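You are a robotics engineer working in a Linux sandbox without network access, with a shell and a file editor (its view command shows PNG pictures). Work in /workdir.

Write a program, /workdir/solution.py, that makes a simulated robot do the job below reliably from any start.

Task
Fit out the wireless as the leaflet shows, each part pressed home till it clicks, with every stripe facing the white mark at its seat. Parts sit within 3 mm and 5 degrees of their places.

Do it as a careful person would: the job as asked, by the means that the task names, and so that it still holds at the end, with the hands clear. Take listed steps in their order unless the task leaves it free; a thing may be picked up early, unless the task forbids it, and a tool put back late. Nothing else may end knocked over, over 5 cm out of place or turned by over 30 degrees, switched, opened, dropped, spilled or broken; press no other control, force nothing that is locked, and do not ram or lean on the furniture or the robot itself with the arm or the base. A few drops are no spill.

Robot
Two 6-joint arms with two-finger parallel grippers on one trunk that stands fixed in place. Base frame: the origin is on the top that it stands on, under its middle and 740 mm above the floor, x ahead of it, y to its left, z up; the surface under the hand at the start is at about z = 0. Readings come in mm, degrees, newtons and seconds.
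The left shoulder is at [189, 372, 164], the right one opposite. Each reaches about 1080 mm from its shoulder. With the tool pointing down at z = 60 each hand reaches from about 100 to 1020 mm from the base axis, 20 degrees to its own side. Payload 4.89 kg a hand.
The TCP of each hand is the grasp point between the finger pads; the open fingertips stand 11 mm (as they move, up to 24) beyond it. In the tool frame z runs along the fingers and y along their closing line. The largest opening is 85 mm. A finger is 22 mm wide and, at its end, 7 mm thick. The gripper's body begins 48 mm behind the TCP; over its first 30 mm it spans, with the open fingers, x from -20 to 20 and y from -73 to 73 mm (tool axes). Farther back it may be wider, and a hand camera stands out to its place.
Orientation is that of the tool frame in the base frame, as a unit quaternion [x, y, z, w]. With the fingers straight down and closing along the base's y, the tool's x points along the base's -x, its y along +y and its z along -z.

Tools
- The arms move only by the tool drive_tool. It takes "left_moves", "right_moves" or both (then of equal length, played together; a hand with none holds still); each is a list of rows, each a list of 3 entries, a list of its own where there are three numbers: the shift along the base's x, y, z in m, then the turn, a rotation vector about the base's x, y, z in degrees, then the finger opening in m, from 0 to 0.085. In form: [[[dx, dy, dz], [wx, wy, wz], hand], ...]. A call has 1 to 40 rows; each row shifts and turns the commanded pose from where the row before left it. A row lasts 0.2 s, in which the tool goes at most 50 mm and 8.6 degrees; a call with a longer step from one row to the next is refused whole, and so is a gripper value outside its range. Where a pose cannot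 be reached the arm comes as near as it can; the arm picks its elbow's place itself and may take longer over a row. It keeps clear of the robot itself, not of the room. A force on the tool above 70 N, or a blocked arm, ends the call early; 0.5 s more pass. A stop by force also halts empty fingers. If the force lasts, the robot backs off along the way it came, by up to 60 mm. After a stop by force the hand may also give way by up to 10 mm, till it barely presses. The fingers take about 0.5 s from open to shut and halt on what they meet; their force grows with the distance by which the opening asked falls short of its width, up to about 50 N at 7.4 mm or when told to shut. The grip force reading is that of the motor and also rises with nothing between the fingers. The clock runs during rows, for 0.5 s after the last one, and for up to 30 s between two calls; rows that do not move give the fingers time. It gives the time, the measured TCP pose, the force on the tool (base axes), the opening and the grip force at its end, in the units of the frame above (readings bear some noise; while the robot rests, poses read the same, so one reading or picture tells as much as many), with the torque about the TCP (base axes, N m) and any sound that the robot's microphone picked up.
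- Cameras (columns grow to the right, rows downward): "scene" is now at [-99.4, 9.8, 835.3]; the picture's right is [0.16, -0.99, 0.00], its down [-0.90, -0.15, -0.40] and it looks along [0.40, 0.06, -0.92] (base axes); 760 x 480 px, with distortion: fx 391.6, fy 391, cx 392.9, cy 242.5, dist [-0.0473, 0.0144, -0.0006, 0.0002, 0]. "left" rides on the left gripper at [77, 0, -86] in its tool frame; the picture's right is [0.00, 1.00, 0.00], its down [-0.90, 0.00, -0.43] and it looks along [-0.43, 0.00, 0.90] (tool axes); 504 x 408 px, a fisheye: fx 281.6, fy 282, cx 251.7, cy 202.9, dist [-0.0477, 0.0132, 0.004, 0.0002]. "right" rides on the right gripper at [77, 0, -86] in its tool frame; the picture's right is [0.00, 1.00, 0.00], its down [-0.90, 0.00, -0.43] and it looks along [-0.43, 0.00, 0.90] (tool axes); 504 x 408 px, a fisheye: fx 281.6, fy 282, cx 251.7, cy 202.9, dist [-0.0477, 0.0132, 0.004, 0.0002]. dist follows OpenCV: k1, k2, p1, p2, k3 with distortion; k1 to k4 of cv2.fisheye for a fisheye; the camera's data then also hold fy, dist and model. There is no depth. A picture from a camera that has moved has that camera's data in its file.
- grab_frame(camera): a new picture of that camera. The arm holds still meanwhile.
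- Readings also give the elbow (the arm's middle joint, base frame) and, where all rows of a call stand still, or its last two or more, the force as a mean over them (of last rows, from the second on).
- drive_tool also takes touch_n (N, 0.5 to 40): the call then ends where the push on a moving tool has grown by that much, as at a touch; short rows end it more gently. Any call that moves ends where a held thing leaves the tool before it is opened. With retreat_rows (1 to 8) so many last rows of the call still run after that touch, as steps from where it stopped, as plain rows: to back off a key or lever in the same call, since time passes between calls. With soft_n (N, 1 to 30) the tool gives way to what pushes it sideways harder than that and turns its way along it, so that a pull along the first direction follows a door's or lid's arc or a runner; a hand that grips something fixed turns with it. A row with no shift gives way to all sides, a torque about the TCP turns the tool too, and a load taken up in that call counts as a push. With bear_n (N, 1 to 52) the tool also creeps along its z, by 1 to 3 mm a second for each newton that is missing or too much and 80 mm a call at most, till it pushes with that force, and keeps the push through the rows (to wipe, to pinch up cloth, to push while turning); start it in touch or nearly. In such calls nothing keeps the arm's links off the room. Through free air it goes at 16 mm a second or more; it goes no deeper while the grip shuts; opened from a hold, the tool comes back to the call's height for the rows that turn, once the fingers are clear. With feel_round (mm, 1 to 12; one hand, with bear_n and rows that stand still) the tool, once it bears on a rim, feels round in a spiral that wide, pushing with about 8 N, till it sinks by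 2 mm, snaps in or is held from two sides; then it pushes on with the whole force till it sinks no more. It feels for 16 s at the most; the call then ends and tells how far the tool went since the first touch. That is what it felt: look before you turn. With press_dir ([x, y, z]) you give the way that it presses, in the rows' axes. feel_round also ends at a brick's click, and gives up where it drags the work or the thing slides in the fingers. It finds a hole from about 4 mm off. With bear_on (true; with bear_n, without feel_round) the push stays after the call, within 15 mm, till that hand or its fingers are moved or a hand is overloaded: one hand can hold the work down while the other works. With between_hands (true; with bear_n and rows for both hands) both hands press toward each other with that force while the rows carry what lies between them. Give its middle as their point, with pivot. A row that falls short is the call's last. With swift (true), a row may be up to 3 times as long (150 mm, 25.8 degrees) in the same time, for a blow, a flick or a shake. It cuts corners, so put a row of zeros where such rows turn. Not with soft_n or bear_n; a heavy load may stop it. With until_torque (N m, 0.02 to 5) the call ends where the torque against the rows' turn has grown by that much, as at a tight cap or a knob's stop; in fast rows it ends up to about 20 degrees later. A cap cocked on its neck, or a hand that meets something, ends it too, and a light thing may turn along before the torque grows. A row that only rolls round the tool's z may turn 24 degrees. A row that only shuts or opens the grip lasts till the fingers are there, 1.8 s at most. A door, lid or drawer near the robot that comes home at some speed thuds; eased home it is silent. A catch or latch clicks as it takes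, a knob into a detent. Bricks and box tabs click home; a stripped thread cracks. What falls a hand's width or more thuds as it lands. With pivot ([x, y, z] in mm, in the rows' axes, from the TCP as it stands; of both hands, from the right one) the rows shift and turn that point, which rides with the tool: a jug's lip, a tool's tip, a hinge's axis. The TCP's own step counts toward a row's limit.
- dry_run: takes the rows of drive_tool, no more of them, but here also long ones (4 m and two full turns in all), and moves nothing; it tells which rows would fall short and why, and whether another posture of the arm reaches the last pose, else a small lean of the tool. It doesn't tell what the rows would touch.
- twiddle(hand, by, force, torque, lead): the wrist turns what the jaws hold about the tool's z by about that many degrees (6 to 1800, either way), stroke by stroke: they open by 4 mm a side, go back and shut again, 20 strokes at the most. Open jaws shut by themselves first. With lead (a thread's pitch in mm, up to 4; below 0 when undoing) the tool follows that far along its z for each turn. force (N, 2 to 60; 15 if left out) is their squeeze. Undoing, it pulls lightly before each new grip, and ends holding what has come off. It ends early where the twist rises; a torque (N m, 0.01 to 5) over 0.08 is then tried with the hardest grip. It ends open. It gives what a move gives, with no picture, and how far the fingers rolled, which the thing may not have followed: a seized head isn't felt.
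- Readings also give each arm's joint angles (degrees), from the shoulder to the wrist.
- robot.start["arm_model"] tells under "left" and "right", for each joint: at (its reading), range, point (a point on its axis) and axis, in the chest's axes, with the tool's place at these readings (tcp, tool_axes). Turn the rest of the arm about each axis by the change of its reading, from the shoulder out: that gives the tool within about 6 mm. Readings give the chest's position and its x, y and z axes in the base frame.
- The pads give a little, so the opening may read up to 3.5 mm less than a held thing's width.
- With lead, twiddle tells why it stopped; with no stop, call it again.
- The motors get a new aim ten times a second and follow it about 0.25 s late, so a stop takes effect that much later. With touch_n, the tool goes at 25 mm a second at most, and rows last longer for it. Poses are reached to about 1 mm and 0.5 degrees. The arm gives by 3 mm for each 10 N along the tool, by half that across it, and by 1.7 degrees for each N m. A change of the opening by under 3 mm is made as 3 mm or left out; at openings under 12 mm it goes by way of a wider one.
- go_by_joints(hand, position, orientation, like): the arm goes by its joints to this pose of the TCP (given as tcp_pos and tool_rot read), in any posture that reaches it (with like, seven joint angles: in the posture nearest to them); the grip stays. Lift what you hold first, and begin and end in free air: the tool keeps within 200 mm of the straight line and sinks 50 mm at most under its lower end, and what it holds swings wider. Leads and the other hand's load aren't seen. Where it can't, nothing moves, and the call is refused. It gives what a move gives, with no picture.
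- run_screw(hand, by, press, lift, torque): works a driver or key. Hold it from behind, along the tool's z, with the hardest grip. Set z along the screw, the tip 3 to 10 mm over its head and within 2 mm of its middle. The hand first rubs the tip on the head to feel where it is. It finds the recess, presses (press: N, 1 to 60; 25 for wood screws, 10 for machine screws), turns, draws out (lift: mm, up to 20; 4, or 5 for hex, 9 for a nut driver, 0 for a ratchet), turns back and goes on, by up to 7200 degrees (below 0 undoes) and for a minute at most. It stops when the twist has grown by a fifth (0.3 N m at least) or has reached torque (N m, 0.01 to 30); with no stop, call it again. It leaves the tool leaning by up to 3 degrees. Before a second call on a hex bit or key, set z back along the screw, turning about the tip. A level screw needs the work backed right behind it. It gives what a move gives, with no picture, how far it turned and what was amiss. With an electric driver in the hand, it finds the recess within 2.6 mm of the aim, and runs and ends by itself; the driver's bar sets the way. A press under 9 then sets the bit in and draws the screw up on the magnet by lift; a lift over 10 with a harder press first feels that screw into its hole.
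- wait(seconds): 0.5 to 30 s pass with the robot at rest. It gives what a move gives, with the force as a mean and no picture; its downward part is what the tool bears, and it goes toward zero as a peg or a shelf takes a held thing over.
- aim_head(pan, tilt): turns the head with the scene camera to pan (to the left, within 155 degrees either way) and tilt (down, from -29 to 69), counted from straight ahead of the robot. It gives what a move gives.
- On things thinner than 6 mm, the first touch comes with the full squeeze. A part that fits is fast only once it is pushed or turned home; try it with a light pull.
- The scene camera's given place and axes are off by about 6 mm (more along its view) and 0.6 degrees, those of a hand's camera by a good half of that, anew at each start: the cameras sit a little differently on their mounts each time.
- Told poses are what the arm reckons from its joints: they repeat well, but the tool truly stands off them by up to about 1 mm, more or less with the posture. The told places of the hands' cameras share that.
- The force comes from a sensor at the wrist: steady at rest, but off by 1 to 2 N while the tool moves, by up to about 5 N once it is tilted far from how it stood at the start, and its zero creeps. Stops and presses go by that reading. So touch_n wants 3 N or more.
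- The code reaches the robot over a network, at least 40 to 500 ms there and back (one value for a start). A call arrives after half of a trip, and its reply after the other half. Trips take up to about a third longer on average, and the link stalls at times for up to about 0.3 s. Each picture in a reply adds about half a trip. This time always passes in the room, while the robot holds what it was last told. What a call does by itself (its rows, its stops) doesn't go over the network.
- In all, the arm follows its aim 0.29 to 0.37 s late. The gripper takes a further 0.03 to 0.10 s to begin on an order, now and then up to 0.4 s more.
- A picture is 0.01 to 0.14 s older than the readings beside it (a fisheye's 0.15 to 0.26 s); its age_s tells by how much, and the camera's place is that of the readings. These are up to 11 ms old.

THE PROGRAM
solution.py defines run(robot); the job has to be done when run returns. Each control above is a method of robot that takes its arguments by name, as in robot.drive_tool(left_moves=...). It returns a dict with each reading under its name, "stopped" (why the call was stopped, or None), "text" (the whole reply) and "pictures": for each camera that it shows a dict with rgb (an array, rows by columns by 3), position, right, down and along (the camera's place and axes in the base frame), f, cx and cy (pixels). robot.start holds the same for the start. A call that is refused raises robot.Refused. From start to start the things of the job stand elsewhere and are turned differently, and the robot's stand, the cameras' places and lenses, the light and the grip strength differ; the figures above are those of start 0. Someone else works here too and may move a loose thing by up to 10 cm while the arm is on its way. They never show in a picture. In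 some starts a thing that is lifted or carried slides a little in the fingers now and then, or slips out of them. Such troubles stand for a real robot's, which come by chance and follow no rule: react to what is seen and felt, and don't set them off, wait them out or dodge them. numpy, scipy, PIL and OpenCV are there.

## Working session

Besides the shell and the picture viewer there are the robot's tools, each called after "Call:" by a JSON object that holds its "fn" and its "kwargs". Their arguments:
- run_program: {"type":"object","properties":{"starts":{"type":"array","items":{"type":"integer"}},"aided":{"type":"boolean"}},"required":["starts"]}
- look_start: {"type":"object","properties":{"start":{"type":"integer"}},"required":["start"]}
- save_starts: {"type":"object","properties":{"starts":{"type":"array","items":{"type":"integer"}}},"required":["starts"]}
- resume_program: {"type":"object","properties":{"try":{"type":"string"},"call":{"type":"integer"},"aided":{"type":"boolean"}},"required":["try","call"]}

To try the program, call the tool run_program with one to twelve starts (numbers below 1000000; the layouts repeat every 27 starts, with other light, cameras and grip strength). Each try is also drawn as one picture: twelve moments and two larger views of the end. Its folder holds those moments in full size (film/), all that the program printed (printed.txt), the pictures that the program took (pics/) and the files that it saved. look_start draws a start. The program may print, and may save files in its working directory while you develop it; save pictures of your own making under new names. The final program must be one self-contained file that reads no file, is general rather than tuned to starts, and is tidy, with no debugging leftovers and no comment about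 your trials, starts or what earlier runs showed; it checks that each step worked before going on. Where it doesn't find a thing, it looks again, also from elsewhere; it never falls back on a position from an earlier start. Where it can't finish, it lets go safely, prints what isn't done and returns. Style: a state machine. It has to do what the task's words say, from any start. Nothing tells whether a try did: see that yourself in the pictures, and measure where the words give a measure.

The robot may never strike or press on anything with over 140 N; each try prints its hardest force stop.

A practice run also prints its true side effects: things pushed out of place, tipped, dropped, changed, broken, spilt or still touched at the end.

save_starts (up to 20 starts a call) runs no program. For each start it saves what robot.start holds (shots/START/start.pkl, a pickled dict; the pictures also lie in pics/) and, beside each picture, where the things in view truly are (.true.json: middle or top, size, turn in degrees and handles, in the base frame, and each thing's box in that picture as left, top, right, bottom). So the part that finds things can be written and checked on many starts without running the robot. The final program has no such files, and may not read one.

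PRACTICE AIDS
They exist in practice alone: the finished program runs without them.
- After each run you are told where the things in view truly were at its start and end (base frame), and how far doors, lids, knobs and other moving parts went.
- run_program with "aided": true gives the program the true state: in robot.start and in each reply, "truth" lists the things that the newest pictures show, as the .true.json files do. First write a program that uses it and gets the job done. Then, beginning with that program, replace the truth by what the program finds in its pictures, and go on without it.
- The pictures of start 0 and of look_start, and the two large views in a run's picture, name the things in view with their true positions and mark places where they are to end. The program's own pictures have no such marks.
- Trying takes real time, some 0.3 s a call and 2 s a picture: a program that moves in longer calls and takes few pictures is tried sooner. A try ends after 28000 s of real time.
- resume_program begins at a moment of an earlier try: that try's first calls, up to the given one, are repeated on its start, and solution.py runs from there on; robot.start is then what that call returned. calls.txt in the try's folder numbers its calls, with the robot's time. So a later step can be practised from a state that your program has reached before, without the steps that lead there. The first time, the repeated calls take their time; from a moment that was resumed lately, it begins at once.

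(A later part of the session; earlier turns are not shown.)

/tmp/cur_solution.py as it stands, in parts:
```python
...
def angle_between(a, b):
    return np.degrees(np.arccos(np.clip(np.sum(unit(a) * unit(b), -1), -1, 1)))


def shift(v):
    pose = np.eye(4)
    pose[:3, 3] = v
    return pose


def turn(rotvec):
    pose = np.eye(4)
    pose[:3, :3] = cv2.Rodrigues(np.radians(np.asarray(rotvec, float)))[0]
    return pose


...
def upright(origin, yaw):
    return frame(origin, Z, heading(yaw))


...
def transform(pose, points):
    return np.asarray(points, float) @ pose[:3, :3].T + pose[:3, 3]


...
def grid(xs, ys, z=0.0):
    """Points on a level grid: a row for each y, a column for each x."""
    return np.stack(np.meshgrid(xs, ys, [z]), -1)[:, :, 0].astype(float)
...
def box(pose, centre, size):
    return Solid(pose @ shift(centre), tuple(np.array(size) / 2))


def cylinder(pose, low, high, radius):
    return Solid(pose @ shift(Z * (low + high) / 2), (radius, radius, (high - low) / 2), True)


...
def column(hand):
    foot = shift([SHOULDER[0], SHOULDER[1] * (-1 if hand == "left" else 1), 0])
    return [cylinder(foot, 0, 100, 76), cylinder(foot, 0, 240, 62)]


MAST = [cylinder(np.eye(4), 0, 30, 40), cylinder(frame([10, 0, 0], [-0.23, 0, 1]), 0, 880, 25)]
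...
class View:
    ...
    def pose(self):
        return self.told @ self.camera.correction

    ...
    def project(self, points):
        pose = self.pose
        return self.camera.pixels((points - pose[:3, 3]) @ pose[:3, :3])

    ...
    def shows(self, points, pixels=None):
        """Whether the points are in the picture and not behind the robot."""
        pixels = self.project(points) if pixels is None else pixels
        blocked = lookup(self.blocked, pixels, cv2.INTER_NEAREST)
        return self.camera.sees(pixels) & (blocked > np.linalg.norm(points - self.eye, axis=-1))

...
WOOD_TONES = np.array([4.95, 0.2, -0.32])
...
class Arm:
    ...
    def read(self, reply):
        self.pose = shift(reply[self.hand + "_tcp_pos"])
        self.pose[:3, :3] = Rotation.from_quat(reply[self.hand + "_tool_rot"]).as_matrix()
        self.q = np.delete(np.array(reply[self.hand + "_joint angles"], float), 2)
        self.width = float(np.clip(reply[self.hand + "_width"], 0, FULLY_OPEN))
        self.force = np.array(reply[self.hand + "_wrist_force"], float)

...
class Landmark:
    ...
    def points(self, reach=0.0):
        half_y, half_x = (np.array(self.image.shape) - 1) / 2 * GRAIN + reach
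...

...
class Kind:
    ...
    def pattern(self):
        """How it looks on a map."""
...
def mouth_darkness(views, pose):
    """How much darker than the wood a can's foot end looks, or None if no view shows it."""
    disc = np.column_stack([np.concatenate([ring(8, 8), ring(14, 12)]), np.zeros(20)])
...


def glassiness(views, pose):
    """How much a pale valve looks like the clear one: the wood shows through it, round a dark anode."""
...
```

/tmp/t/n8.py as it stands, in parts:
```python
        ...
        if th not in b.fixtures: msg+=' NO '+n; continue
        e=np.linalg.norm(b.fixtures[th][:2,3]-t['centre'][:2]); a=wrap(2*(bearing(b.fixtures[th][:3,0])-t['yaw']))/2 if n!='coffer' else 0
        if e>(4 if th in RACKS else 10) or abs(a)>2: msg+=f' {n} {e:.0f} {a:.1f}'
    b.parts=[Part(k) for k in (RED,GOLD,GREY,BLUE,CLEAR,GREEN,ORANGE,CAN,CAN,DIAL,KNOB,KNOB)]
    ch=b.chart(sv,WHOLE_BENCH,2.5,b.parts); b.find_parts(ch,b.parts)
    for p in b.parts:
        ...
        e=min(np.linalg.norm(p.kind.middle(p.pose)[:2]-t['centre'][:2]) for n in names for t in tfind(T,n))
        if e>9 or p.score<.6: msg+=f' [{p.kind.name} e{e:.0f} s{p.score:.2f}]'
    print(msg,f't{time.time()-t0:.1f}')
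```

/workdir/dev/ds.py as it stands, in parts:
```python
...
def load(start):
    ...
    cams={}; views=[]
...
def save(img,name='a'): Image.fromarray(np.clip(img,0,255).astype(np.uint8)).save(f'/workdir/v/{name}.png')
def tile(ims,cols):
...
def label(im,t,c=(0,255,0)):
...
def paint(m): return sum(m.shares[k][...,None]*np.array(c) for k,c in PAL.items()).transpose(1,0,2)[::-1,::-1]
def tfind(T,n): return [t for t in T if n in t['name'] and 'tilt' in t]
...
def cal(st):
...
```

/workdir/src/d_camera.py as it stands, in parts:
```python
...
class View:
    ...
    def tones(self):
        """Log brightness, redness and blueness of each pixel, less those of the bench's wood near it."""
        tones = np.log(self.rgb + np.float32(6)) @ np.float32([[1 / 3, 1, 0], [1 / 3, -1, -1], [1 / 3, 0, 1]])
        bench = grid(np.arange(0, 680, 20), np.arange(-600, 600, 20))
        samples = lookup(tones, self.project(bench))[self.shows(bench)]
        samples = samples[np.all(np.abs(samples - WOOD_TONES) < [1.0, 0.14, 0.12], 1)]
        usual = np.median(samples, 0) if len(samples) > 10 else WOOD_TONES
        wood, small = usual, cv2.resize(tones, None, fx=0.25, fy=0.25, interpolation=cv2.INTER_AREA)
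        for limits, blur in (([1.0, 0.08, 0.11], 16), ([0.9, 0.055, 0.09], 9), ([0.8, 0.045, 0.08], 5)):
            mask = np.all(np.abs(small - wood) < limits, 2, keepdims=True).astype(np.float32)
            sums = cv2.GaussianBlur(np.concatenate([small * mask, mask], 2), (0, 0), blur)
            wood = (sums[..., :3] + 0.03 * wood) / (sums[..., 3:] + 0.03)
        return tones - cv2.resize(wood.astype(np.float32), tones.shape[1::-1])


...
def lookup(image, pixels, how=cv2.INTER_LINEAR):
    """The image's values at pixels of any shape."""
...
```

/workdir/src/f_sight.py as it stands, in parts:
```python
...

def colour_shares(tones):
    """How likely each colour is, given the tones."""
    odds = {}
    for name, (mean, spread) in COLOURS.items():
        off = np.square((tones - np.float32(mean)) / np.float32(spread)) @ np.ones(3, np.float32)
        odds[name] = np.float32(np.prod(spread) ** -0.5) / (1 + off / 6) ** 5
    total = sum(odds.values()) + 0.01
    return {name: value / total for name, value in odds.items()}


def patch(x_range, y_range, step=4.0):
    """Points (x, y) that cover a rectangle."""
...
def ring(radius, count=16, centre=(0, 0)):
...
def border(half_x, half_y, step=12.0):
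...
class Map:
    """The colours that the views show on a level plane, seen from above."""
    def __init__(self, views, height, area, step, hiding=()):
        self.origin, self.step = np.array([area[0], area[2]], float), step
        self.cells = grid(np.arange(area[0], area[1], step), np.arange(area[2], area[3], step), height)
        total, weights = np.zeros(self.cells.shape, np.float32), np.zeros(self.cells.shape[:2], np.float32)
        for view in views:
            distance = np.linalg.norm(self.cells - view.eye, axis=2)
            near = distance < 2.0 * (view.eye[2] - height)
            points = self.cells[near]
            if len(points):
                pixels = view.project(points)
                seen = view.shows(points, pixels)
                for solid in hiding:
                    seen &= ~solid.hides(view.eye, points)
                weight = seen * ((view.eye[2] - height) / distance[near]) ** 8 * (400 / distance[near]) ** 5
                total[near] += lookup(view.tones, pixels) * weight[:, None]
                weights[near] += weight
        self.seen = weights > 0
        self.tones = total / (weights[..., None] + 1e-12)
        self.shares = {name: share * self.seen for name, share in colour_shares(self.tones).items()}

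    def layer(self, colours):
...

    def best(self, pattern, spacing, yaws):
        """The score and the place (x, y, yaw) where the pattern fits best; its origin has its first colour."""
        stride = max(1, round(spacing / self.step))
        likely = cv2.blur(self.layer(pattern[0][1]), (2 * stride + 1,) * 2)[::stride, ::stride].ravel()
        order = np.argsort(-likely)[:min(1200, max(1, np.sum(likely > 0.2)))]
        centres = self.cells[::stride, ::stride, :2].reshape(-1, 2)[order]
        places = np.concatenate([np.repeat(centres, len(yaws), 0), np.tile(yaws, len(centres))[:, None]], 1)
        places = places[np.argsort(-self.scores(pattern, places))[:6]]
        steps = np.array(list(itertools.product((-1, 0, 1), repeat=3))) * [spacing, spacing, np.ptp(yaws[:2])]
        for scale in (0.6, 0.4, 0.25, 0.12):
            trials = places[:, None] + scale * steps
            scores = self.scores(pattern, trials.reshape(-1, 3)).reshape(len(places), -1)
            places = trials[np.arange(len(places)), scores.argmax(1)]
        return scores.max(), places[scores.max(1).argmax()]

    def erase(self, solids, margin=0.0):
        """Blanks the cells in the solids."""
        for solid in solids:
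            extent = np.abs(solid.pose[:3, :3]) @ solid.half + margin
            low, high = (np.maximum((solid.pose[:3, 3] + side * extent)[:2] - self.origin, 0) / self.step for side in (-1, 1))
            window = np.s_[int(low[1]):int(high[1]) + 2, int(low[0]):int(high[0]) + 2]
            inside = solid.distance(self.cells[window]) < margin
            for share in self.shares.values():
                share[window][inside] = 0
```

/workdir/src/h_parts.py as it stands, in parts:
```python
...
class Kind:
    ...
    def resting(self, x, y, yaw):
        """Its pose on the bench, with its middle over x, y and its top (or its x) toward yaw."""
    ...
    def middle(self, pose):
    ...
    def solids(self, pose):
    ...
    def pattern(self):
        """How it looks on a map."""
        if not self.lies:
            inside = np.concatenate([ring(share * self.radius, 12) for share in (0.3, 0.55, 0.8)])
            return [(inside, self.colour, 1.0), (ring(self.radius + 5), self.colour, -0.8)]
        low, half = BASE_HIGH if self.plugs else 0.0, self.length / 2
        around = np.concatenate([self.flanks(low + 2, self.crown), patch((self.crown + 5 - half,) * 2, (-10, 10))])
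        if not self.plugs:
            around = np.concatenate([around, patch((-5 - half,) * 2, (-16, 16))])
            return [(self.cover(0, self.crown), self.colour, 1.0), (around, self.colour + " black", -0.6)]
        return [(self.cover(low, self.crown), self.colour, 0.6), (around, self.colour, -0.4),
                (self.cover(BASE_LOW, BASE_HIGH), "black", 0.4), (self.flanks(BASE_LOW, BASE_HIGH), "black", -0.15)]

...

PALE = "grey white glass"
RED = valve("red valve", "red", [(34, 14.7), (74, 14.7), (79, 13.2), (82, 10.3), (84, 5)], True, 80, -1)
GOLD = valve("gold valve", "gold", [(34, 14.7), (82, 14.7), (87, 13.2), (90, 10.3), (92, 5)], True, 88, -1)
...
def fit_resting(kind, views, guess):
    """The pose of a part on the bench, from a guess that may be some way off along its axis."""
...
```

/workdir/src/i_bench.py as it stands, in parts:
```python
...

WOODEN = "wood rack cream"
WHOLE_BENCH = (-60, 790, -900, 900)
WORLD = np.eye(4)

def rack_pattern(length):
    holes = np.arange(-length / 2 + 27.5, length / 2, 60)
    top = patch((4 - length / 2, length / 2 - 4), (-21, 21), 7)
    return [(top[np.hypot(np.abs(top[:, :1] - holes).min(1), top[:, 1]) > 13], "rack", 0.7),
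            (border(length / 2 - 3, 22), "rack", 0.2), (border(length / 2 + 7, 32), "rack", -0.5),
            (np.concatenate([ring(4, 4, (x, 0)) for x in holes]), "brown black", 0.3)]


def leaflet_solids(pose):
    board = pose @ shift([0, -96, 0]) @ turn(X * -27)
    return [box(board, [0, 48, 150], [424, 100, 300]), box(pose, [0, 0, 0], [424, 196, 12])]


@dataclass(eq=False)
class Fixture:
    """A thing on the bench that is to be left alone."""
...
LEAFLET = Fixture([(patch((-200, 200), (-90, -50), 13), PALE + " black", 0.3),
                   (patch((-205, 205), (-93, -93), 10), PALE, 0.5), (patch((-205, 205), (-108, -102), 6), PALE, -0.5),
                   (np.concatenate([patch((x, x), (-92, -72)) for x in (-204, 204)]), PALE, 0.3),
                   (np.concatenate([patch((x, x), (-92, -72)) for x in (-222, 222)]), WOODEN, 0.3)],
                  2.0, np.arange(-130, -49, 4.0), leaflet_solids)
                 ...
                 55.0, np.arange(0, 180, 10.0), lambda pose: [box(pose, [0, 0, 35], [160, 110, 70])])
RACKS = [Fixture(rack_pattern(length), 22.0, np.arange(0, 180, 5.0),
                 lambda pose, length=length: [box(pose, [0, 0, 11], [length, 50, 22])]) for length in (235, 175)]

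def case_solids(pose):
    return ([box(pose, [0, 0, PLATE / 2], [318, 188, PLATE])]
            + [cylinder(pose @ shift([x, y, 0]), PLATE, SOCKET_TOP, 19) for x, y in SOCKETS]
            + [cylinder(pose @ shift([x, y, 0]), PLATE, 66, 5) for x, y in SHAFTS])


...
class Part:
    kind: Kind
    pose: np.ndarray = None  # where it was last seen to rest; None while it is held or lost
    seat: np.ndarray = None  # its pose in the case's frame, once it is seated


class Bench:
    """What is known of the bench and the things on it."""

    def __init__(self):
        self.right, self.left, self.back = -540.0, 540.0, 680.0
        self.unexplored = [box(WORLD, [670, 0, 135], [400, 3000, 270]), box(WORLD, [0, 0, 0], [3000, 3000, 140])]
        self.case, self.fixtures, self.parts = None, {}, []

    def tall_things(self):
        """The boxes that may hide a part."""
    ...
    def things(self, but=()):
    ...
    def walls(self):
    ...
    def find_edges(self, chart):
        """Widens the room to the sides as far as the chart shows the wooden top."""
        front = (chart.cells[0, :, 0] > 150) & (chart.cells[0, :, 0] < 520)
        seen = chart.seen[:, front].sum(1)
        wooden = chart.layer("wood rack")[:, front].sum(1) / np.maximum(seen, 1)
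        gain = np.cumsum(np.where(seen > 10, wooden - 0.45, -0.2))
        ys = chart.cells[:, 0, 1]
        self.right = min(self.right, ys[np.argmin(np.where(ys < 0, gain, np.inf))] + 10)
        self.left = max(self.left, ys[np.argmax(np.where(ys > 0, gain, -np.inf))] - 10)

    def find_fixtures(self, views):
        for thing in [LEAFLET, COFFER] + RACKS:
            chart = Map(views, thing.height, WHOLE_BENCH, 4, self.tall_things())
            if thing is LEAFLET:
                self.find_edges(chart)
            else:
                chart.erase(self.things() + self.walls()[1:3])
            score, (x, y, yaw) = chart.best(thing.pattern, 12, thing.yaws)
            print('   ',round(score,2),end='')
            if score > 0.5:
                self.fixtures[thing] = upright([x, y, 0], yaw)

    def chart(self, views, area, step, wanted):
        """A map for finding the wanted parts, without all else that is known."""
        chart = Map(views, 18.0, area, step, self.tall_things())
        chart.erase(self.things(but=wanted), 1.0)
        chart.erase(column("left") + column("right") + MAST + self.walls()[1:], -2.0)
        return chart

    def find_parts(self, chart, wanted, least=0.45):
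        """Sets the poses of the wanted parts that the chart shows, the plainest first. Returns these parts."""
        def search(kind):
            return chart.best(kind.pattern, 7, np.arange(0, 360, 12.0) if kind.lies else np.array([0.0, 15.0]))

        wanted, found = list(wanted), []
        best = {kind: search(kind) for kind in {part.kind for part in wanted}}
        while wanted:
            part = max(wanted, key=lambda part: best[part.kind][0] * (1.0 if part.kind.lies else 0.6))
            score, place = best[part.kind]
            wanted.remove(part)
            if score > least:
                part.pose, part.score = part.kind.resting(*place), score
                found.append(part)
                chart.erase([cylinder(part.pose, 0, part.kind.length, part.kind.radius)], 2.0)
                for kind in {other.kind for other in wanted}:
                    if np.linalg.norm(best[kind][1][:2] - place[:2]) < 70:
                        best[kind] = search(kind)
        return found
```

```bash
cd /workdir && python3 - <<'E'
p='/workdir/src/f_sight.py'; s=open(p).read()
s=s.replace('''        self.seen = weights > 0
''','''        self.seen = np.pad(weights[1:-1, 1:-1] > 0, 1)
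''')
open(p,'w').write(s)
p='/workdir/src/i_bench.py'; s=open(p).read()
s=s.replace("WHOLE_BENCH = (-60,","WHOLE_BENCH = (-45,")
open(p,'w').write(s)
E
sed -i 's/^out={}/out={}; ims=[]/' /tmp/t/n8.py; cat >> /tmp/t/n8.py <<'E'
    if len(sys.argv)>2:
        m=Map(sv,18,WHOLE_BENCH,2.5); rgb=np.exp((m.tones+WOOD_TONES)@np.linalg.inv(np.float32([[1/3,1,0],[1/3,-1,-1],[1/3,0,1]])))*m.seen[...,None]
        for im in (rgb.transpose(1,0,2)[::-1,::-1],paint(Map(sv,18,WHOLE_BENCH,2.5,b.tall_things()))):
            im=label(im,st); px=lambda q:(int((900-q[1])/2.5),int((790-q[0])/2.5))
            for p in b.parts:
                if p.pose is not None: cv2.putText(im,p.kind.name[:4],px(p.pose[:3,3]),0,.35,(0,255,255),1)
            if LEAFLET in b.fixtures: cv2.polylines(im,[np.array([px(transform(b.fixtures[LEAFLET],[x,y,0])) for x,y in((-210,-96),(210,-96),(210,96),(-210,96))])],True,(255,0,0))
            ims.append(im)
if ims: save(tile(ims,2))
E
(python3 /tmp/t/n8.py "range(0,14)" > /tmp/t/o1 & python3 /tmp/t/n8.py "range(14,27)" > /tmp/t/o2; wait; cat /tmp/t/o1 /tmp/t/o2 | sed 's/R-[0-9]* L[0-9]* (cof -[0-9]*)//; s/   */ /g')
```

```text
0 1.37 0.94 0.86 1.05 long valve rack 588 0.0 [gold valve e11 s0.69] [can e16 s0.77] [dial e1072 s0.75] [knob e14 s0.73] t9.7
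1 1.3 0.95 1.01 0.98 short valve rack 660 -36.6 t10.2
2 1.31 0.95 0.88 1.04 long valve rack 639 -0.6 [can e10 s0.93] t11.8
3 1.35 0.95 0.94 1.03 [can e20 s0.91] t11.4
4 1.37 0.95 0.77 0.99 long valve rack 588 4.2 [can e10 s0.93] t10.9
5 1.38 0.96 1.0 1.03 t10.5
6 1.37 0.93 0.91 1.02 [knob e13 s0.75] t11.1
7 1.33 0.91 1.05 1.1 [can e9 s0.93] t10.5
8 1.32 0.96 0.86 1.06 long valve rack 584 0.0 [can e10 s0.92] [can e14 s0.88] t11.8
9 1.34 0.94 0.85 0.95 t10.0
10 1.38 0.95 0.84 1.07 long valve rack 610 -3.4 t11.1
11 1.37 0.88 0.87 1.0 t10.4
12 1.39 0.95 0.91 1.08 [dial e11 s0.91] t11.0
13 1.38 0.96 0.85 1.05 long valve rack 585 0.0 [can e10 s0.88] [knob e234 s0.81] t6.7
14 1.32 0.94 0.8 0.99 long valve rack 588 0.6 [dial e1063 s0.75] t11.0
15 1.37 0.92 0.84 1.04 long valve rack 579 -12.4 [grey valve e482 s0.72] t9.8
16 1.33 0.9 1.04 1.09 [grey valve e80 s0.80] [can e708 s0.83] t11.8
17 1.34 0.91 0.93 1.07 [can e11 s0.84] t9.9
18 1.03 0.95 0.85 1.01 leaflet 33 0.5 t12.7
19 1.0 0.92 0.8 0.98 leaflet 23 -0.1 long valve rack 585 -0.6 [can e11 s0.90] [knob e140 s0.83] t9.7
20 1.31 0.94 0.88 1.0 t11.3
21 1.38 0.96 0.81 0.99 long valve rack 586 -0.6 [can e14 s0.84] [knob e189 s0.80] t9.7
22 1.39 0.96 0.84 1.02 long valve rack 587 0.0 [can e10 s0.77] t12.9
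23 1.38 0.94 0.83 1.01 long valve rack 571 -18.0 t10.0
24 1.06 0.96 1.03 0.98 leaflet 15 -0.5 [dial e10 s0.84] t10.6
25 1.06 0.95 0.87 1.05 leaflet 19 0.0 long valve rack 681 26.2 [orange coil e3 s0.57] t10.5
26 1.32 0.94 0.82 1.0 long valve rack 571 10.6 t9.8
```

```bash
cd /workdir && python3 /tmp/t/n8.py "[0,15,19]" pic
```

```text
0    1.37    0.94    0.86    1.05 R-546 L814 (cof -325) long valve rack 588 0.0 [gold valve e11 s0.69] [can e16 s0.77] [dial e1072 s0.75] [knob e14 s0.73] t7.1
15    1.37    0.92    0.84    1.04 R-846 L540 (cof -625) long valve rack 579 -12.4 [grey valve e482 s0.72] t6.4
19    1.0    0.92    0.8    0.98 R-746 L610 (cof -525) leaflet 23 -0.1 long valve rack 585 -0.6 [can e11 s0.90] [knob e140 s0.83] t5.9
```

View /workdir/v/a.png

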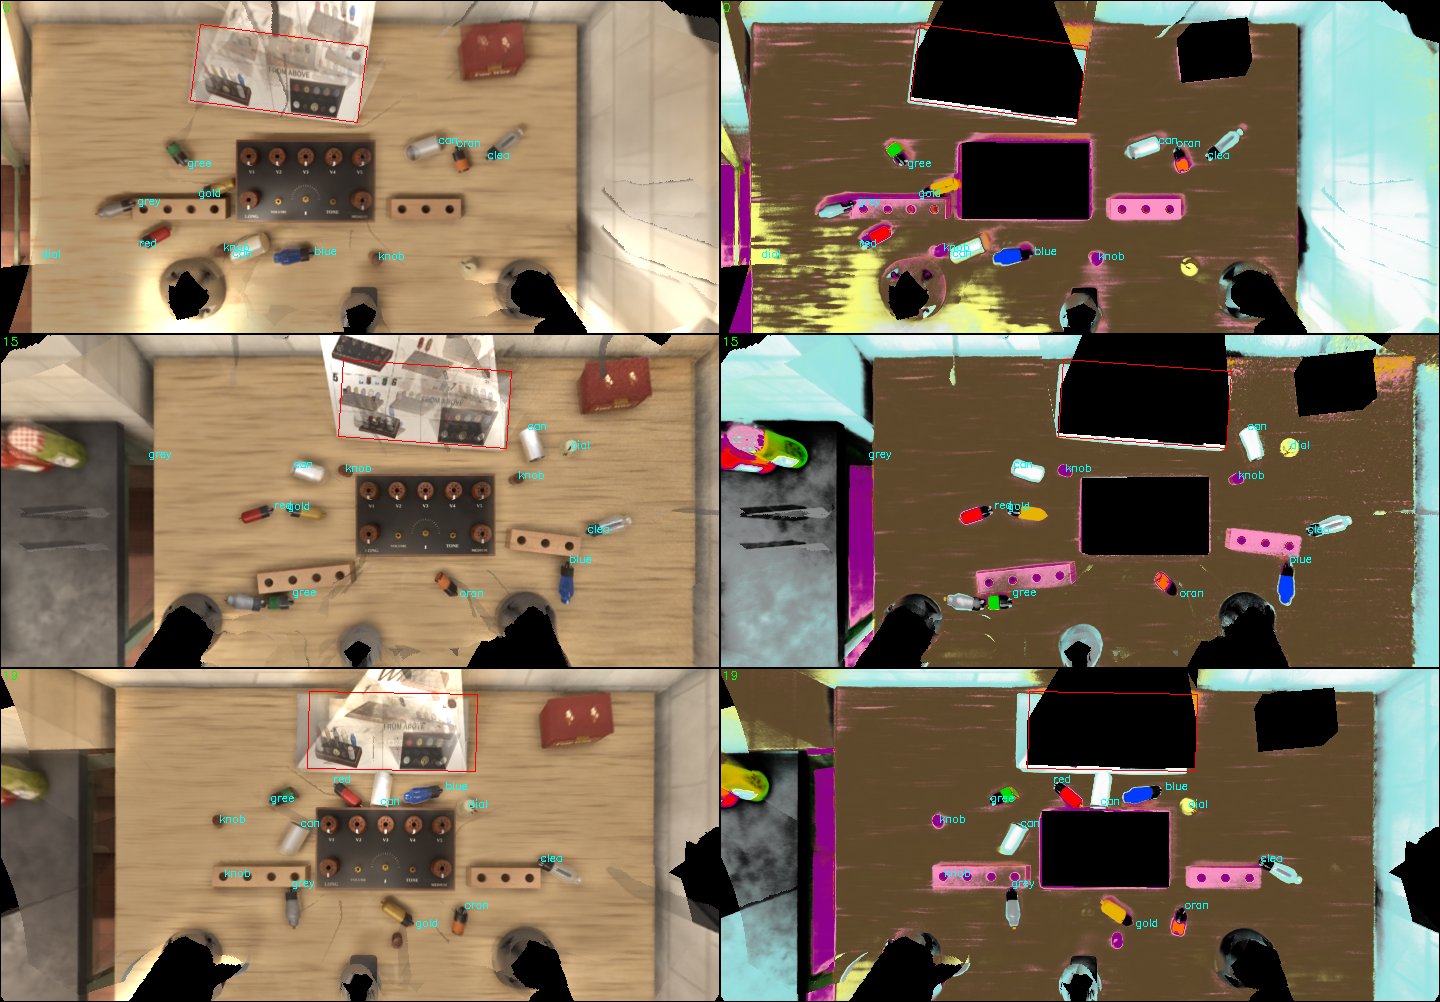

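```bash
cd /workdir && python3 - <<'E'
p='/workdir/src/f_sight.py'; s=open(p).read()
a=s.index("    def best(self"); b=s.index("    def erase(self")
s=s[:a]+'''    def best(self, pattern, spacing, yaws):
        """The score and the place (x, y, yaw) where the pattern fits best; its origin has its first colour."""
        stride = max(1, round(spacing / self.step))
        likely = cv2.blur(self.layer(pattern[0][1]), (2 * stride + 1,) * 2)[::stride, ::stride].ravel()
        order = np.argsort(-likely)[:min(4000, max(1, np.sum(likely > 0.2)))]
        centres = self.cells[::stride, ::stride, :2].reshape(-1, 2)[order]
        places = np.concatenate([np.repeat(centres, len(yaws), 0), np.tile(yaws, len(centres))[:, None]], 1)
        sparse = [(points[np.linspace(0, len(points) - 1, 11).astype(int)], *rest) for points, *rest in pattern]
        for stage, count in ((sparse, 1500), (pattern, 8)):
            places = places[np.argsort(-self.scores(stage, places))[:count]]
        steps = np.array(list(itertools.product((-1, 0, 1), repeat=3))) * [spacing, spacing, np.ptp(yaws[:2])]
        for scale in (0.6, 0.6, 0.4, 0.25, 0.12):
            trials = places[:, None] + scale * steps
            scores = self.scores(pattern, trials.reshape(-1, 3)).reshape(len(places), -1)
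            places = trials[np.arange(len(places)), scores.argmax(1)]
        return scores.max(), places[scores.max(1).argmax()]

'''+s[b:]
s=s.replace('''                total[near] += lookup(view.tones, pixels) * weight[:, None]''','''                weight *= np.where(lookup(view.rgb, pixels)[:, 0] > 250, 0.1, 1.0)
                total[near] += lookup(view.tones, pixels) * weight[:, None]''')
open(p,'w').write(s)
p='/workdir/src/d_camera.py'; s=open(p).read()
s=s.replace('''        return tones - cv2.resize(wood.astype(np.float32), tones.shape[1::-1])''','''        glare = (self.rgb[..., :1] > 250) & (tones[..., 2:] < usual[2] + 0.1)  # wood too bright to tell its tones
        return (tones - cv2.resize(wood.astype(np.float32), tones.shape[1::-1])) * np.where(glare, np.float32(0.3), 1)''')
open(p,'w').write(s)
p='/workdir/src/i_bench.py'; s=open(p).read()
a=s.index("def rack_pattern"); b=s.index("def leaflet_solids")
s=s[:a]+'''def rack_pattern(length):
    holes = np.arange(-length / 2 + 27.5, length / 2, 60)
    top = patch((4 - length / 2, length / 2 - 4), (-21, 21), 7)
    ends, beyond = (np.concatenate([patch((x, x), (-20, 20)) for x in (-reach, reach)])
                    for reach in (length / 2 - 4, length / 2 + 6))
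    return [(top[np.hypot(np.abs(top[:, :1] - holes).min(1), top[:, 1]) > 13], "rack brown", 0.5),
            (border(length / 2 - 3, 22), "rack", 0.2), (border(length / 2 + 7, 32), "rack", -0.4),
            (ends, "rack brown", 0.3), (beyond, "rack", -0.2),
            (np.concatenate([ring(3, 4, (x, 0)) for x in holes]), "brown black", 0.4),
            (np.concatenate([ring(15, 4, (x, 0)) for x in holes]), "brown black", -0.4)]


'''+s[b:]
s=s.replace('''        self.right = min(self.right, ys[np.argmin(np.where(ys < 0, gain, np.inf))] + 10)
        self.left = max(self.left, ys[np.argmax(np.where(ys > 0, gain, -np.inf))] - 10)
''','''        right, left = ys[np.argmin(np.where(ys < 0, gain, np.inf))], ys[np.argmax(np.where(ys > 0, gain, -np.inf))]
        self.right, self.left = min(self.right, right + 10), max(self.left, left - 10)
        self.beyond = [box(WORLD, [0, y, 0], [4000, 2000, 1000]) for y in (right - 985, left + 985)]
''')
s=s.replace("chart.erase(self.things() + self.walls()[1:3])","chart.erase(self.things() + self.beyond, 1.0)")
s=s.replace('''        chart.erase(self.things(but=wanted), 1.0)
        chart.erase(column("left") + column("right") + MAST + self.walls()[1:], -2.0)
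''','''        chart.erase(self.things(but=wanted) + column("left") + column("right") + MAST + self.beyond + self.walls()[3:])
''')
s=s.replace("self.case, self.fixtures, self.parts = None, {}, []","self.case, self.fixtures, self.parts, self.beyond = None, {}, [], []")
open(p,'w').write(s)
E
(python3 /tmp/t/n8.py "range(0,14)" > /tmp/t/o1 & python3 /tmp/t/n8.py "range(14,27)" > /tmp/t/o2; wait; cat /tmp/t/o1 /tmp/t/o2 | sed 's/R-[0-9]* L[0-9]* (cof -[0-9]*)//; s/   */ /g')
```

```text
0 1.37 0.94 0.92 0.85 long valve rack 592 0.0 short valve rack 645 -0.4 [gold valve e11 s0.69] [can e17 s0.77] [dial e1060 s0.77] [knob e14 s0.72] t11.9
1 1.38 0.95 1.21 1.12 t9.2
2 1.31 0.95 0.97 0.88 long valve rack 639 -1.0 short valve rack 695 0.4 [can e10 s0.93] t8.9
3 1.35 0.95 1.11 1.13 [can e20 s0.91] t7.9
4 1.37 0.95 0.85 0.78 long valve rack 586 5.2 short valve rack 588 -4.0 [can e10 s0.93] t6.2
5 1.38 0.96 1.17 1.16 t6.0
6 1.37 0.93 1.08 1.1 [knob e13 s0.76] t11.1
7 1.33 0.91 1.2 1.27 [can e9 s0.93] t8.5
8 1.32 0.96 0.92 0.71 long valve rack 584 0.2 short valve rack 644 0.0 [can e10 s0.92] [can e15 s0.84] t5.8
9 1.34 0.94 1.05 1.07 t8.9
10 1.38 0.95 0.96 0.94 long valve rack 613 -4.4 short valve rack 665 2.4 t9.5
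11 1.37 0.88 1.01 1.12 t10.4
12 1.39 0.95 1.11 1.25 [dial e11 s0.91] t7.5
13 1.38 0.96 1.02 1.18 [can e10 s0.88] t5.4
14 1.32 0.94 0.87 0.72 long valve rack 589 0.0 short valve rack 648 1.0 [dial e1063 s0.75] t10.2
15 1.37 0.92 0.94 1.17 long valve rack 4 0.0 t9.8
16 1.33 0.9 1.2 1.2 [grey valve e80 s0.80] [can e707 s0.85] t8.0
17 1.34 0.91 1.12 1.18 [can e11 s0.84] t6.5
18 1.38 0.95 1.1 1.16 t7.8
19 1.33 0.92 0.91 1.09 [can e11 s0.90] t7.0
20 1.31 0.94 1.02 1.13 t11.0
21 1.38 0.96 0.88 0.73 long valve rack 585 0.2 short valve rack 642 -0.4 [can e14 s0.82] [knob e189 s0.80] t8.6
22 1.39 0.96 0.89 0.67 long valve rack 587 0.0 short valve rack 582 0.0 [can e10 s0.77] t7.7
23 1.38 0.94 0.89 0.88 long valve rack 571 -17.8 short valve rack 573 17.2 t8.6
24 1.38 0.96 1.18 1.11 [dial e10 s0.84] t8.7
25 1.38 0.95 1.08 1.21 [orange coil e3 s0.57] t9.4
26 1.32 0.94 0.89 0.72 long valve rack 573 10.0 short valve rack 624 -9.6 t7.9
```

```bash
cd /workdir && cat > /tmp/t/n9.py <<'E'
exec(open('/workdir/dev/ds.py').read())
np.set_printoptions(suppress=True,linewidth=200)
ims=[]; 
for st in (0,4,8,14,21,22,26,7):
    views,T,case=cal(st); sv=[v for v in views if v.tag in('survey','case')]
    row=[]
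    for n in ('long valve rack','short valve rack'):
        t=tfind(T,n)[0]; P=upright([*t['centre'][:2],22],t['yaw']); p=transform(P,grid(np.arange(-150,150,1.),np.arange(-45,45,1.)))
        v=min([v for v in sv if v.shows(p).mean()>.9],key=lambda v:np.linalg.norm(v.eye-P[:3,3])+3*angle_between(v.eye-P[:3,3],Z))
        tn=lookup(v.tones,v.project(p)); top=np.median(tn[25:33,70:230].reshape(-1,3),0); row.append(np.round(top,3))
        ims.append(label(lookup(v.rgb,v.project(p)),st))
    print(st,*row)
for st in (0,14,16,21):
    views,T,case=cal(st); sv=[v for v in views if v.tag in('survey','case')]
    for n in {0:['dial'],14:['dial'],16:['grey valve'],21:['knob']}[st]:
      for t in tfind(T,n):
        c=t['centre']; m=Map(sv,18,(c[0]-45,c[0]+45,c[1]-75,c[1]+75),1.)
        rgb=np.exp((m.tones+WOOD_TONES)@np.linalg.inv(np.float32([[1/3,1,0],[1/3,-1,-1],[1/3,0,1]])))*m.seen[...,None]
        ims.append(label(np.concatenate([rgb.transpose(1,0,2)[::-1,::-1],paint(m)],1),f'{st} {n}'))
save(tile(ims,4))
E
python3 /tmp/t/n9.py
```

```text
0 [0.07  0.025 0.015] [-0.13   0.099 -0.005]
4 [0.098 0.003 0.069] [0.008 0.087 0.003]
8 [0.158 0.017 0.028] [-0.052  0.082  0.008]
14 [0.119 0.027 0.013] [-0.066  0.079  0.011]
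21 [0.166 0.017 0.027] [0.125 0.056 0.027]
22 [0.145 0.018 0.009] [-0.005  0.077  0.009]
26 [0.087 0.013 0.032] [-0.053  0.086  0.001]
7 [0.055 0.067 0.014] [-0.049  0.071  0.028]
```

View /workdir/v/a.png

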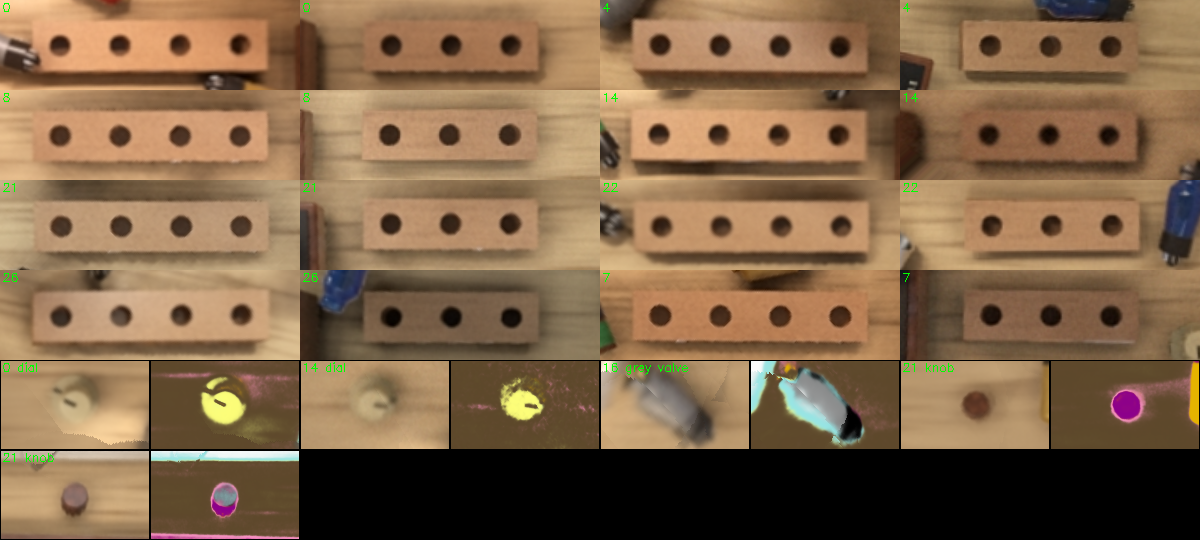

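```bash
cd /workdir && python3 - <<'E'
p='/workdir/src/i_bench.py'; s=open(p).read()
a=s.index("def rack_pattern"); b=s.index("def leaflet_solids")
s=s[:a]+'''def rack(count):
    """A rack with so many holes; its frame stands at one of the middle ones."""
    holes = (np.arange(count) - 1) * 60.0
    inside, rims, spare = (np.concatenate([ring(radius, 6, (x, 0)) for x in xs]) for radius, xs in
                           ((6, holes), (15, holes), (4, [holes[0] - 60, holes[-1] + 60])))
    top = border(count * 30 - 8, 20) + [holes.mean(), 0]
    return Fixture([(inside, DARK, 1.0), (rims, DARK, -0.8), (spare, DARK, -0.2), (top, "rack", 0.2), (top, WOODEN, 0.1)],
                   22.0, np.arange(0, 180, 4.0), lambda pose: [box(pose, [holes.mean(), 0, 11], [count * 60 - 5, 50, 22])])


'''+s[b:]
a=s.index("RACKS = ["); b=s.index("def case_solids")
s=s[:a]+"RACKS = [rack(4), rack(3)]\n\n\n"+s[b:]
s=s.replace("chart.best(thing.pattern, 12, thing.yaws)","chart.best(thing.pattern, 8 if thing in RACKS else 12, thing.yaws)")
a=s.index("    def find_parts")
s=s[:a]+'''    def find_parts(self, views, area, wanted):
        """Sets the poses of those of the wanted parts that the views show, the plainest first, and returns them."""
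        chart = self.chart(views, area, 2.5, wanted)
        wanted, found = list(wanted), []
        best = {kind: search(kind, chart, views) for kind in {part.kind for part in wanted}}
        while wanted:
            kind = max(best, key=lambda kind: best[kind][0] * (1.0 if kind.lies else 0.6))
            score, pose = best.pop(kind)
            part = min((part for part in wanted if part.kind is kind), key=lambda part: part.distance(kind.middle(pose)))
            wanted.remove(part)
            if score > 0.75:
                part.pose, part.score = pose, score
                found.append(part)
                chart.erase([cylinder(pose, 0, kind.length, kind.radius)], 3.0)
            for other in {part.kind for part in wanted}:
                if other is kind or np.linalg.norm(other.middle(best[other][1]) - kind.middle(pose)) < 75:
                    best[other] = search(other, chart, views)
        return found


def search(kind, chart, views):
    """The best score for this kind of part, by its colours and its outline, and the pose that has it."""
    score, place = chart.best(kind.pattern, 7, np.arange(0, 360, 12.0) if kind.lies or kind.striped else np.array([0, 15.0]))
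    pose = kind.resting(*place)
    if score < 0.35:
        return score, pose
    pose, share = fit_resting(kind, best_views(views, transform(pose, [0 * Z, Z * kind.length]), 2), pose)
    return score + 0.5 * share, pose


def best_views(views, points, count):
    """The views that show the points best: from near by and from above."""
    def flaw(view):
        sight = view.eye - points.mean(0)
        return np.linalg.norm(sight) + 4 * angle_between(sight, Z) + 1000 * np.mean(~view.shows(points))

    return sorted(views, key=flaw)[:count]
'''
s=s.replace('''    seat: np.ndarray = None  # its pose in the case's frame, once it is seated
''','''    seat: np.ndarray = None  # its pose in the case's frame, once it is seated

    def distance(self, point):
        return 150.0 if self.pose is None else np.linalg.norm(self.kind.middle(self.pose) - point)
''')
open(p,'w').write(s)
p='/workdir/src/h_parts.py'; s=open(p).read()
s=s.replace('''            inside = np.concatenate([ring(share * self.radius, 12) for share in (0.3, 0.55, 0.8)])
            return [(inside, self.colour, 1.0), (ring(self.radius + 5), self.colour, -0.8)]
''','''            inside = np.concatenate([ring(share * self.radius, 12) for share in (0.3, 0.5, 0.8)])
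            around = np.concatenate([ring(self.radius + 5), ring(self.radius + 12)])
            mark = patch((0, 0), (-4, -13), 1.5) if self.striped else inside
            return [(inside, self.colour, 0.8 if self.striped else 0.5), (mark, DARK + " gold grey", 0.5),
                    (around, self.colour, -0.8)]
''')
s=s.replace('PALE = "grey white glass"\n','')
open(p,'w').write(s)
p='/workdir/src/f_sight.py'; s=open(p).read()
s=s.replace('''

def colour_shares''','''
PALE, DARK, WOODEN = "grey white glass", "brown black", "wood rack cream"


def colour_shares''')
open(p,'w').write(s)
p='/workdir/src/i_bench.py'; s=open(p).read()
s=s.replace('WOODEN = "wood rack cream"\n','')
open(p,'w').write(s)
p='/tmp/t/n8.py'; s=open(p).read()
s=s.replace("ch=b.chart(sv,WHOLE_BENCH,2.5,b.parts); b.find_parts(ch,b.parts)","b.find_parts(sv,WHOLE_BENCH,b.parts)")
s=s.replace("e=np.linalg.norm(b.fixtures[th][:2,3]-t['centre'][:2])","e=np.linalg.norm((th.solids(b.fixtures[th])[0].pose if th in RACKS else b.fixtures[th])[:2,3]-t['centre'][:2])")
s=s.replace("if e>9 or p.score<.6","if e>6 or p.score<.95")
open(p,'w').write(s)
E
(python3 /tmp/t/n8.py "range(0,14)" > /tmp/t/o1 & python3 /tmp/t/n8.py "range(14,27)" > /tmp/t/o2; wait; cat /tmp/t/o1 /tmp/t/o2 | sed 's/R-[0-9]* L[0-9]* (cof -[0-9]*)//; s/   */ /g')
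```

```text
0 1.37 0.94 0.82 1.03 [dial e3 s0.76] [knob e8 s1.03] t10.4
1 1.38 0.95 1.2 1.05 t10.9
2 1.31 0.95 0.95 0.95 t10.5
3 1.35 0.95 1.11 1.08 t6.9
4 1.37 0.95 0.95 1.17 t8.5
5 1.38 0.96 1.0 1.17 t6.9
6 1.37 0.93 1.16 1.24 t10.3
7 1.33 0.91 1.11 1.2 t6.5
8 1.32 0.96 1.1 1.25 t7.8
9 1.34 0.94 1.19 1.18 t8.7
10 1.38 0.95 1.08 1.1 [can e7 s1.35] [dial e2 s0.91] t9.8
11 1.37 0.88 1.17 1.21 t10.9
12 1.39 0.95 1.16 0.96 t11.0
13 1.38 0.96 1.16 1.2 [dial e13 s1.05] t6.6
14 1.32 0.94 0.85 1.06 [dial e1070 s0.77] t9.3
15 1.37 0.92 1.13 1.2 [green coil e7 s1.07] t11.5
16 1.33 0.9 1.08 1.22 [grey valve e85 s1.15] [can e12 s1.18] [can e708 s1.03] [dial e2 s0.75] t11.6
17 1.34 0.91 1.14 1.17 [can e8 s1.25] t9.2
18 1.38 0.95 1.14 1.14 t9.0
19 1.33 0.92 1.14 1.23 t7.0
20 1.31 0.94 1.01 1.13 t9.2
21 1.38 0.96 1.14 1.22 t7.2
22 1.39 0.96 1.02 1.07 [can e18 s1.17] t8.7
23 1.38 0.94 1.11 1.06 t8.6
24 1.38 0.96 1.15 1.13 [can e13 s1.27] t8.6
25 1.38 0.95 1.04 1.09 [can e15 s1.10] [dial e1 s0.95] t10.1
26 1.32 0.94 0.96 1.08 t10.2
```

```bash
cd /workdir && cat > /tmp/t/n10.py <<'E'
exec(open('/workdir/dev/ds.py').read())
np.set_printoptions(suppress=True,linewidth=200)
ims=[]
def show(st,c,r=110):
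    views,T,case=cal(st); sv=[v for v in views if v.tag in('survey','case')]
    m=Map(sv,18,(c[0]-r,c[0]+r,c[1]-r,c[1]+r),1.)
    rgb=np.exp((m.tones+WOOD_TONES)@np.linalg.inv(np.float32([[1/3,1,0],[1/3,-1,-1],[1/3,0,1]])))*m.seen[...,None]
    ims.append(label(np.concatenate([rgb.transpose(1,0,2)[::-1,::-1],paint(m)],1),f'{st}'))
views,T,case=cal(16); show(16,tfind(T,'grey valve')[0]['centre']); show(16,tfind(T,'dial')[0]['centre']); show(14,[90,790])
save(tile(ims,3))
poses=pickle.load(open('/workdir/dev/poses.pkl','rb')); G={'grey':[],'clear':[]}; M=[]
for st in range(27):
    views,T,case=cal(st); sv=[v for v in views if v.tag in('survey','case')]; cl=[v for v in views if v.tag.startswith('close')]
    for n,P,c in poses[st]:
        if n in G:
            a=glassiness(cl,P); b=glassiness(sv,P); G[n].append([a[1][1],a[1][2],a[0][0]-a[1][0],a[0][2]-a[1][2],b[1][1],b[1][2],b[0][0]-b[1][0],b[0][2]-b[1][2]])
        if n=='screening':
            F=P@shift(Z*75)@turn(X*180); r=[mouth_darkness(views,P),mouth_darkness(views,F)]; M.append(sorted([np.nan if x is None else round(float(x),2) for x in r]))
for n in G: print(n); print(np.round(np.percentile(G[n],[0,10,50,90,100],axis=0),2))
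print(M)
E
python3 /tmp/t/n10.py
```

```text
grey
[[-0.18  0.18  0.05  0.01 -0.16  0.16  0.03  0.01]
 [-0.18  0.23  0.08  0.01 -0.15  0.18  0.08  0.02]
 [-0.15  0.26  0.14  0.02 -0.12  0.25  0.15  0.03]
 [-0.12  0.29  0.27  0.04 -0.07  0.27  0.23  0.05]
 [-0.07  0.3   0.32  0.07 -0.04  0.28  0.27  0.07]]
clear
[[-0.15  0.1  -0.35  0.05 -0.14  0.11 -0.44  0.04]
 [-0.13  0.13 -0.34  0.07 -0.12  0.13 -0.37  0.07]
 [-0.1   0.17 -0.27  0.09 -0.09  0.17 -0.29  0.08]
 [-0.07  0.22 -0.2   0.12 -0.06  0.21 -0.2   0.12]
 [-0.06  0.26 -0.19  0.12 -0.04  0.23 -0.15  0.13]]
[[0.8, nan], [0.32, 0.66], [0.11, 0.74], [0.19, 0.5], [nan, 0.6], [nan, 0.03], [nan, 0.14], [nan, 1.23], [0.11, nan], [nan, 0.67], [0.01, 0.72], [nan, nan], [0.69, 0.76], [-0.03, 0.4], [0.03, 1.04], [nan, 0.01], [0.04, nan], [0.06, nan], [0.0, 0.94], [-0.05, 1.12], [0.2, 0.49], [-0.06, 0.86], [nan, 0.01], [0.07, nan], [-0.0, 0.98], [0.04, 1.11], [0.09, 0.62], [0.19, 0.28], [0.06, 0.82], [nan, 0.66], [nan, nan], [nan, 0.06], [0.03, 0.59], [nan, 1.16], [0.02, 1.09], [0.23, 0.96], [0.05, 1.19], [0.83, nan], [nan, 0.21], [0.01, 1.03], [-0.05, 0.74], [nan, -0.35], [0.79, nan], [nan, 1.27], [0.21, 0.7], [nan, 0.23], [0.02, 0.96], [0.14, 0.71], [nan, 0.04], [nan, 1.15], [nan, 0.02], [0.18, 0.44], [0.18, nan], [nan, 0.64]]
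```

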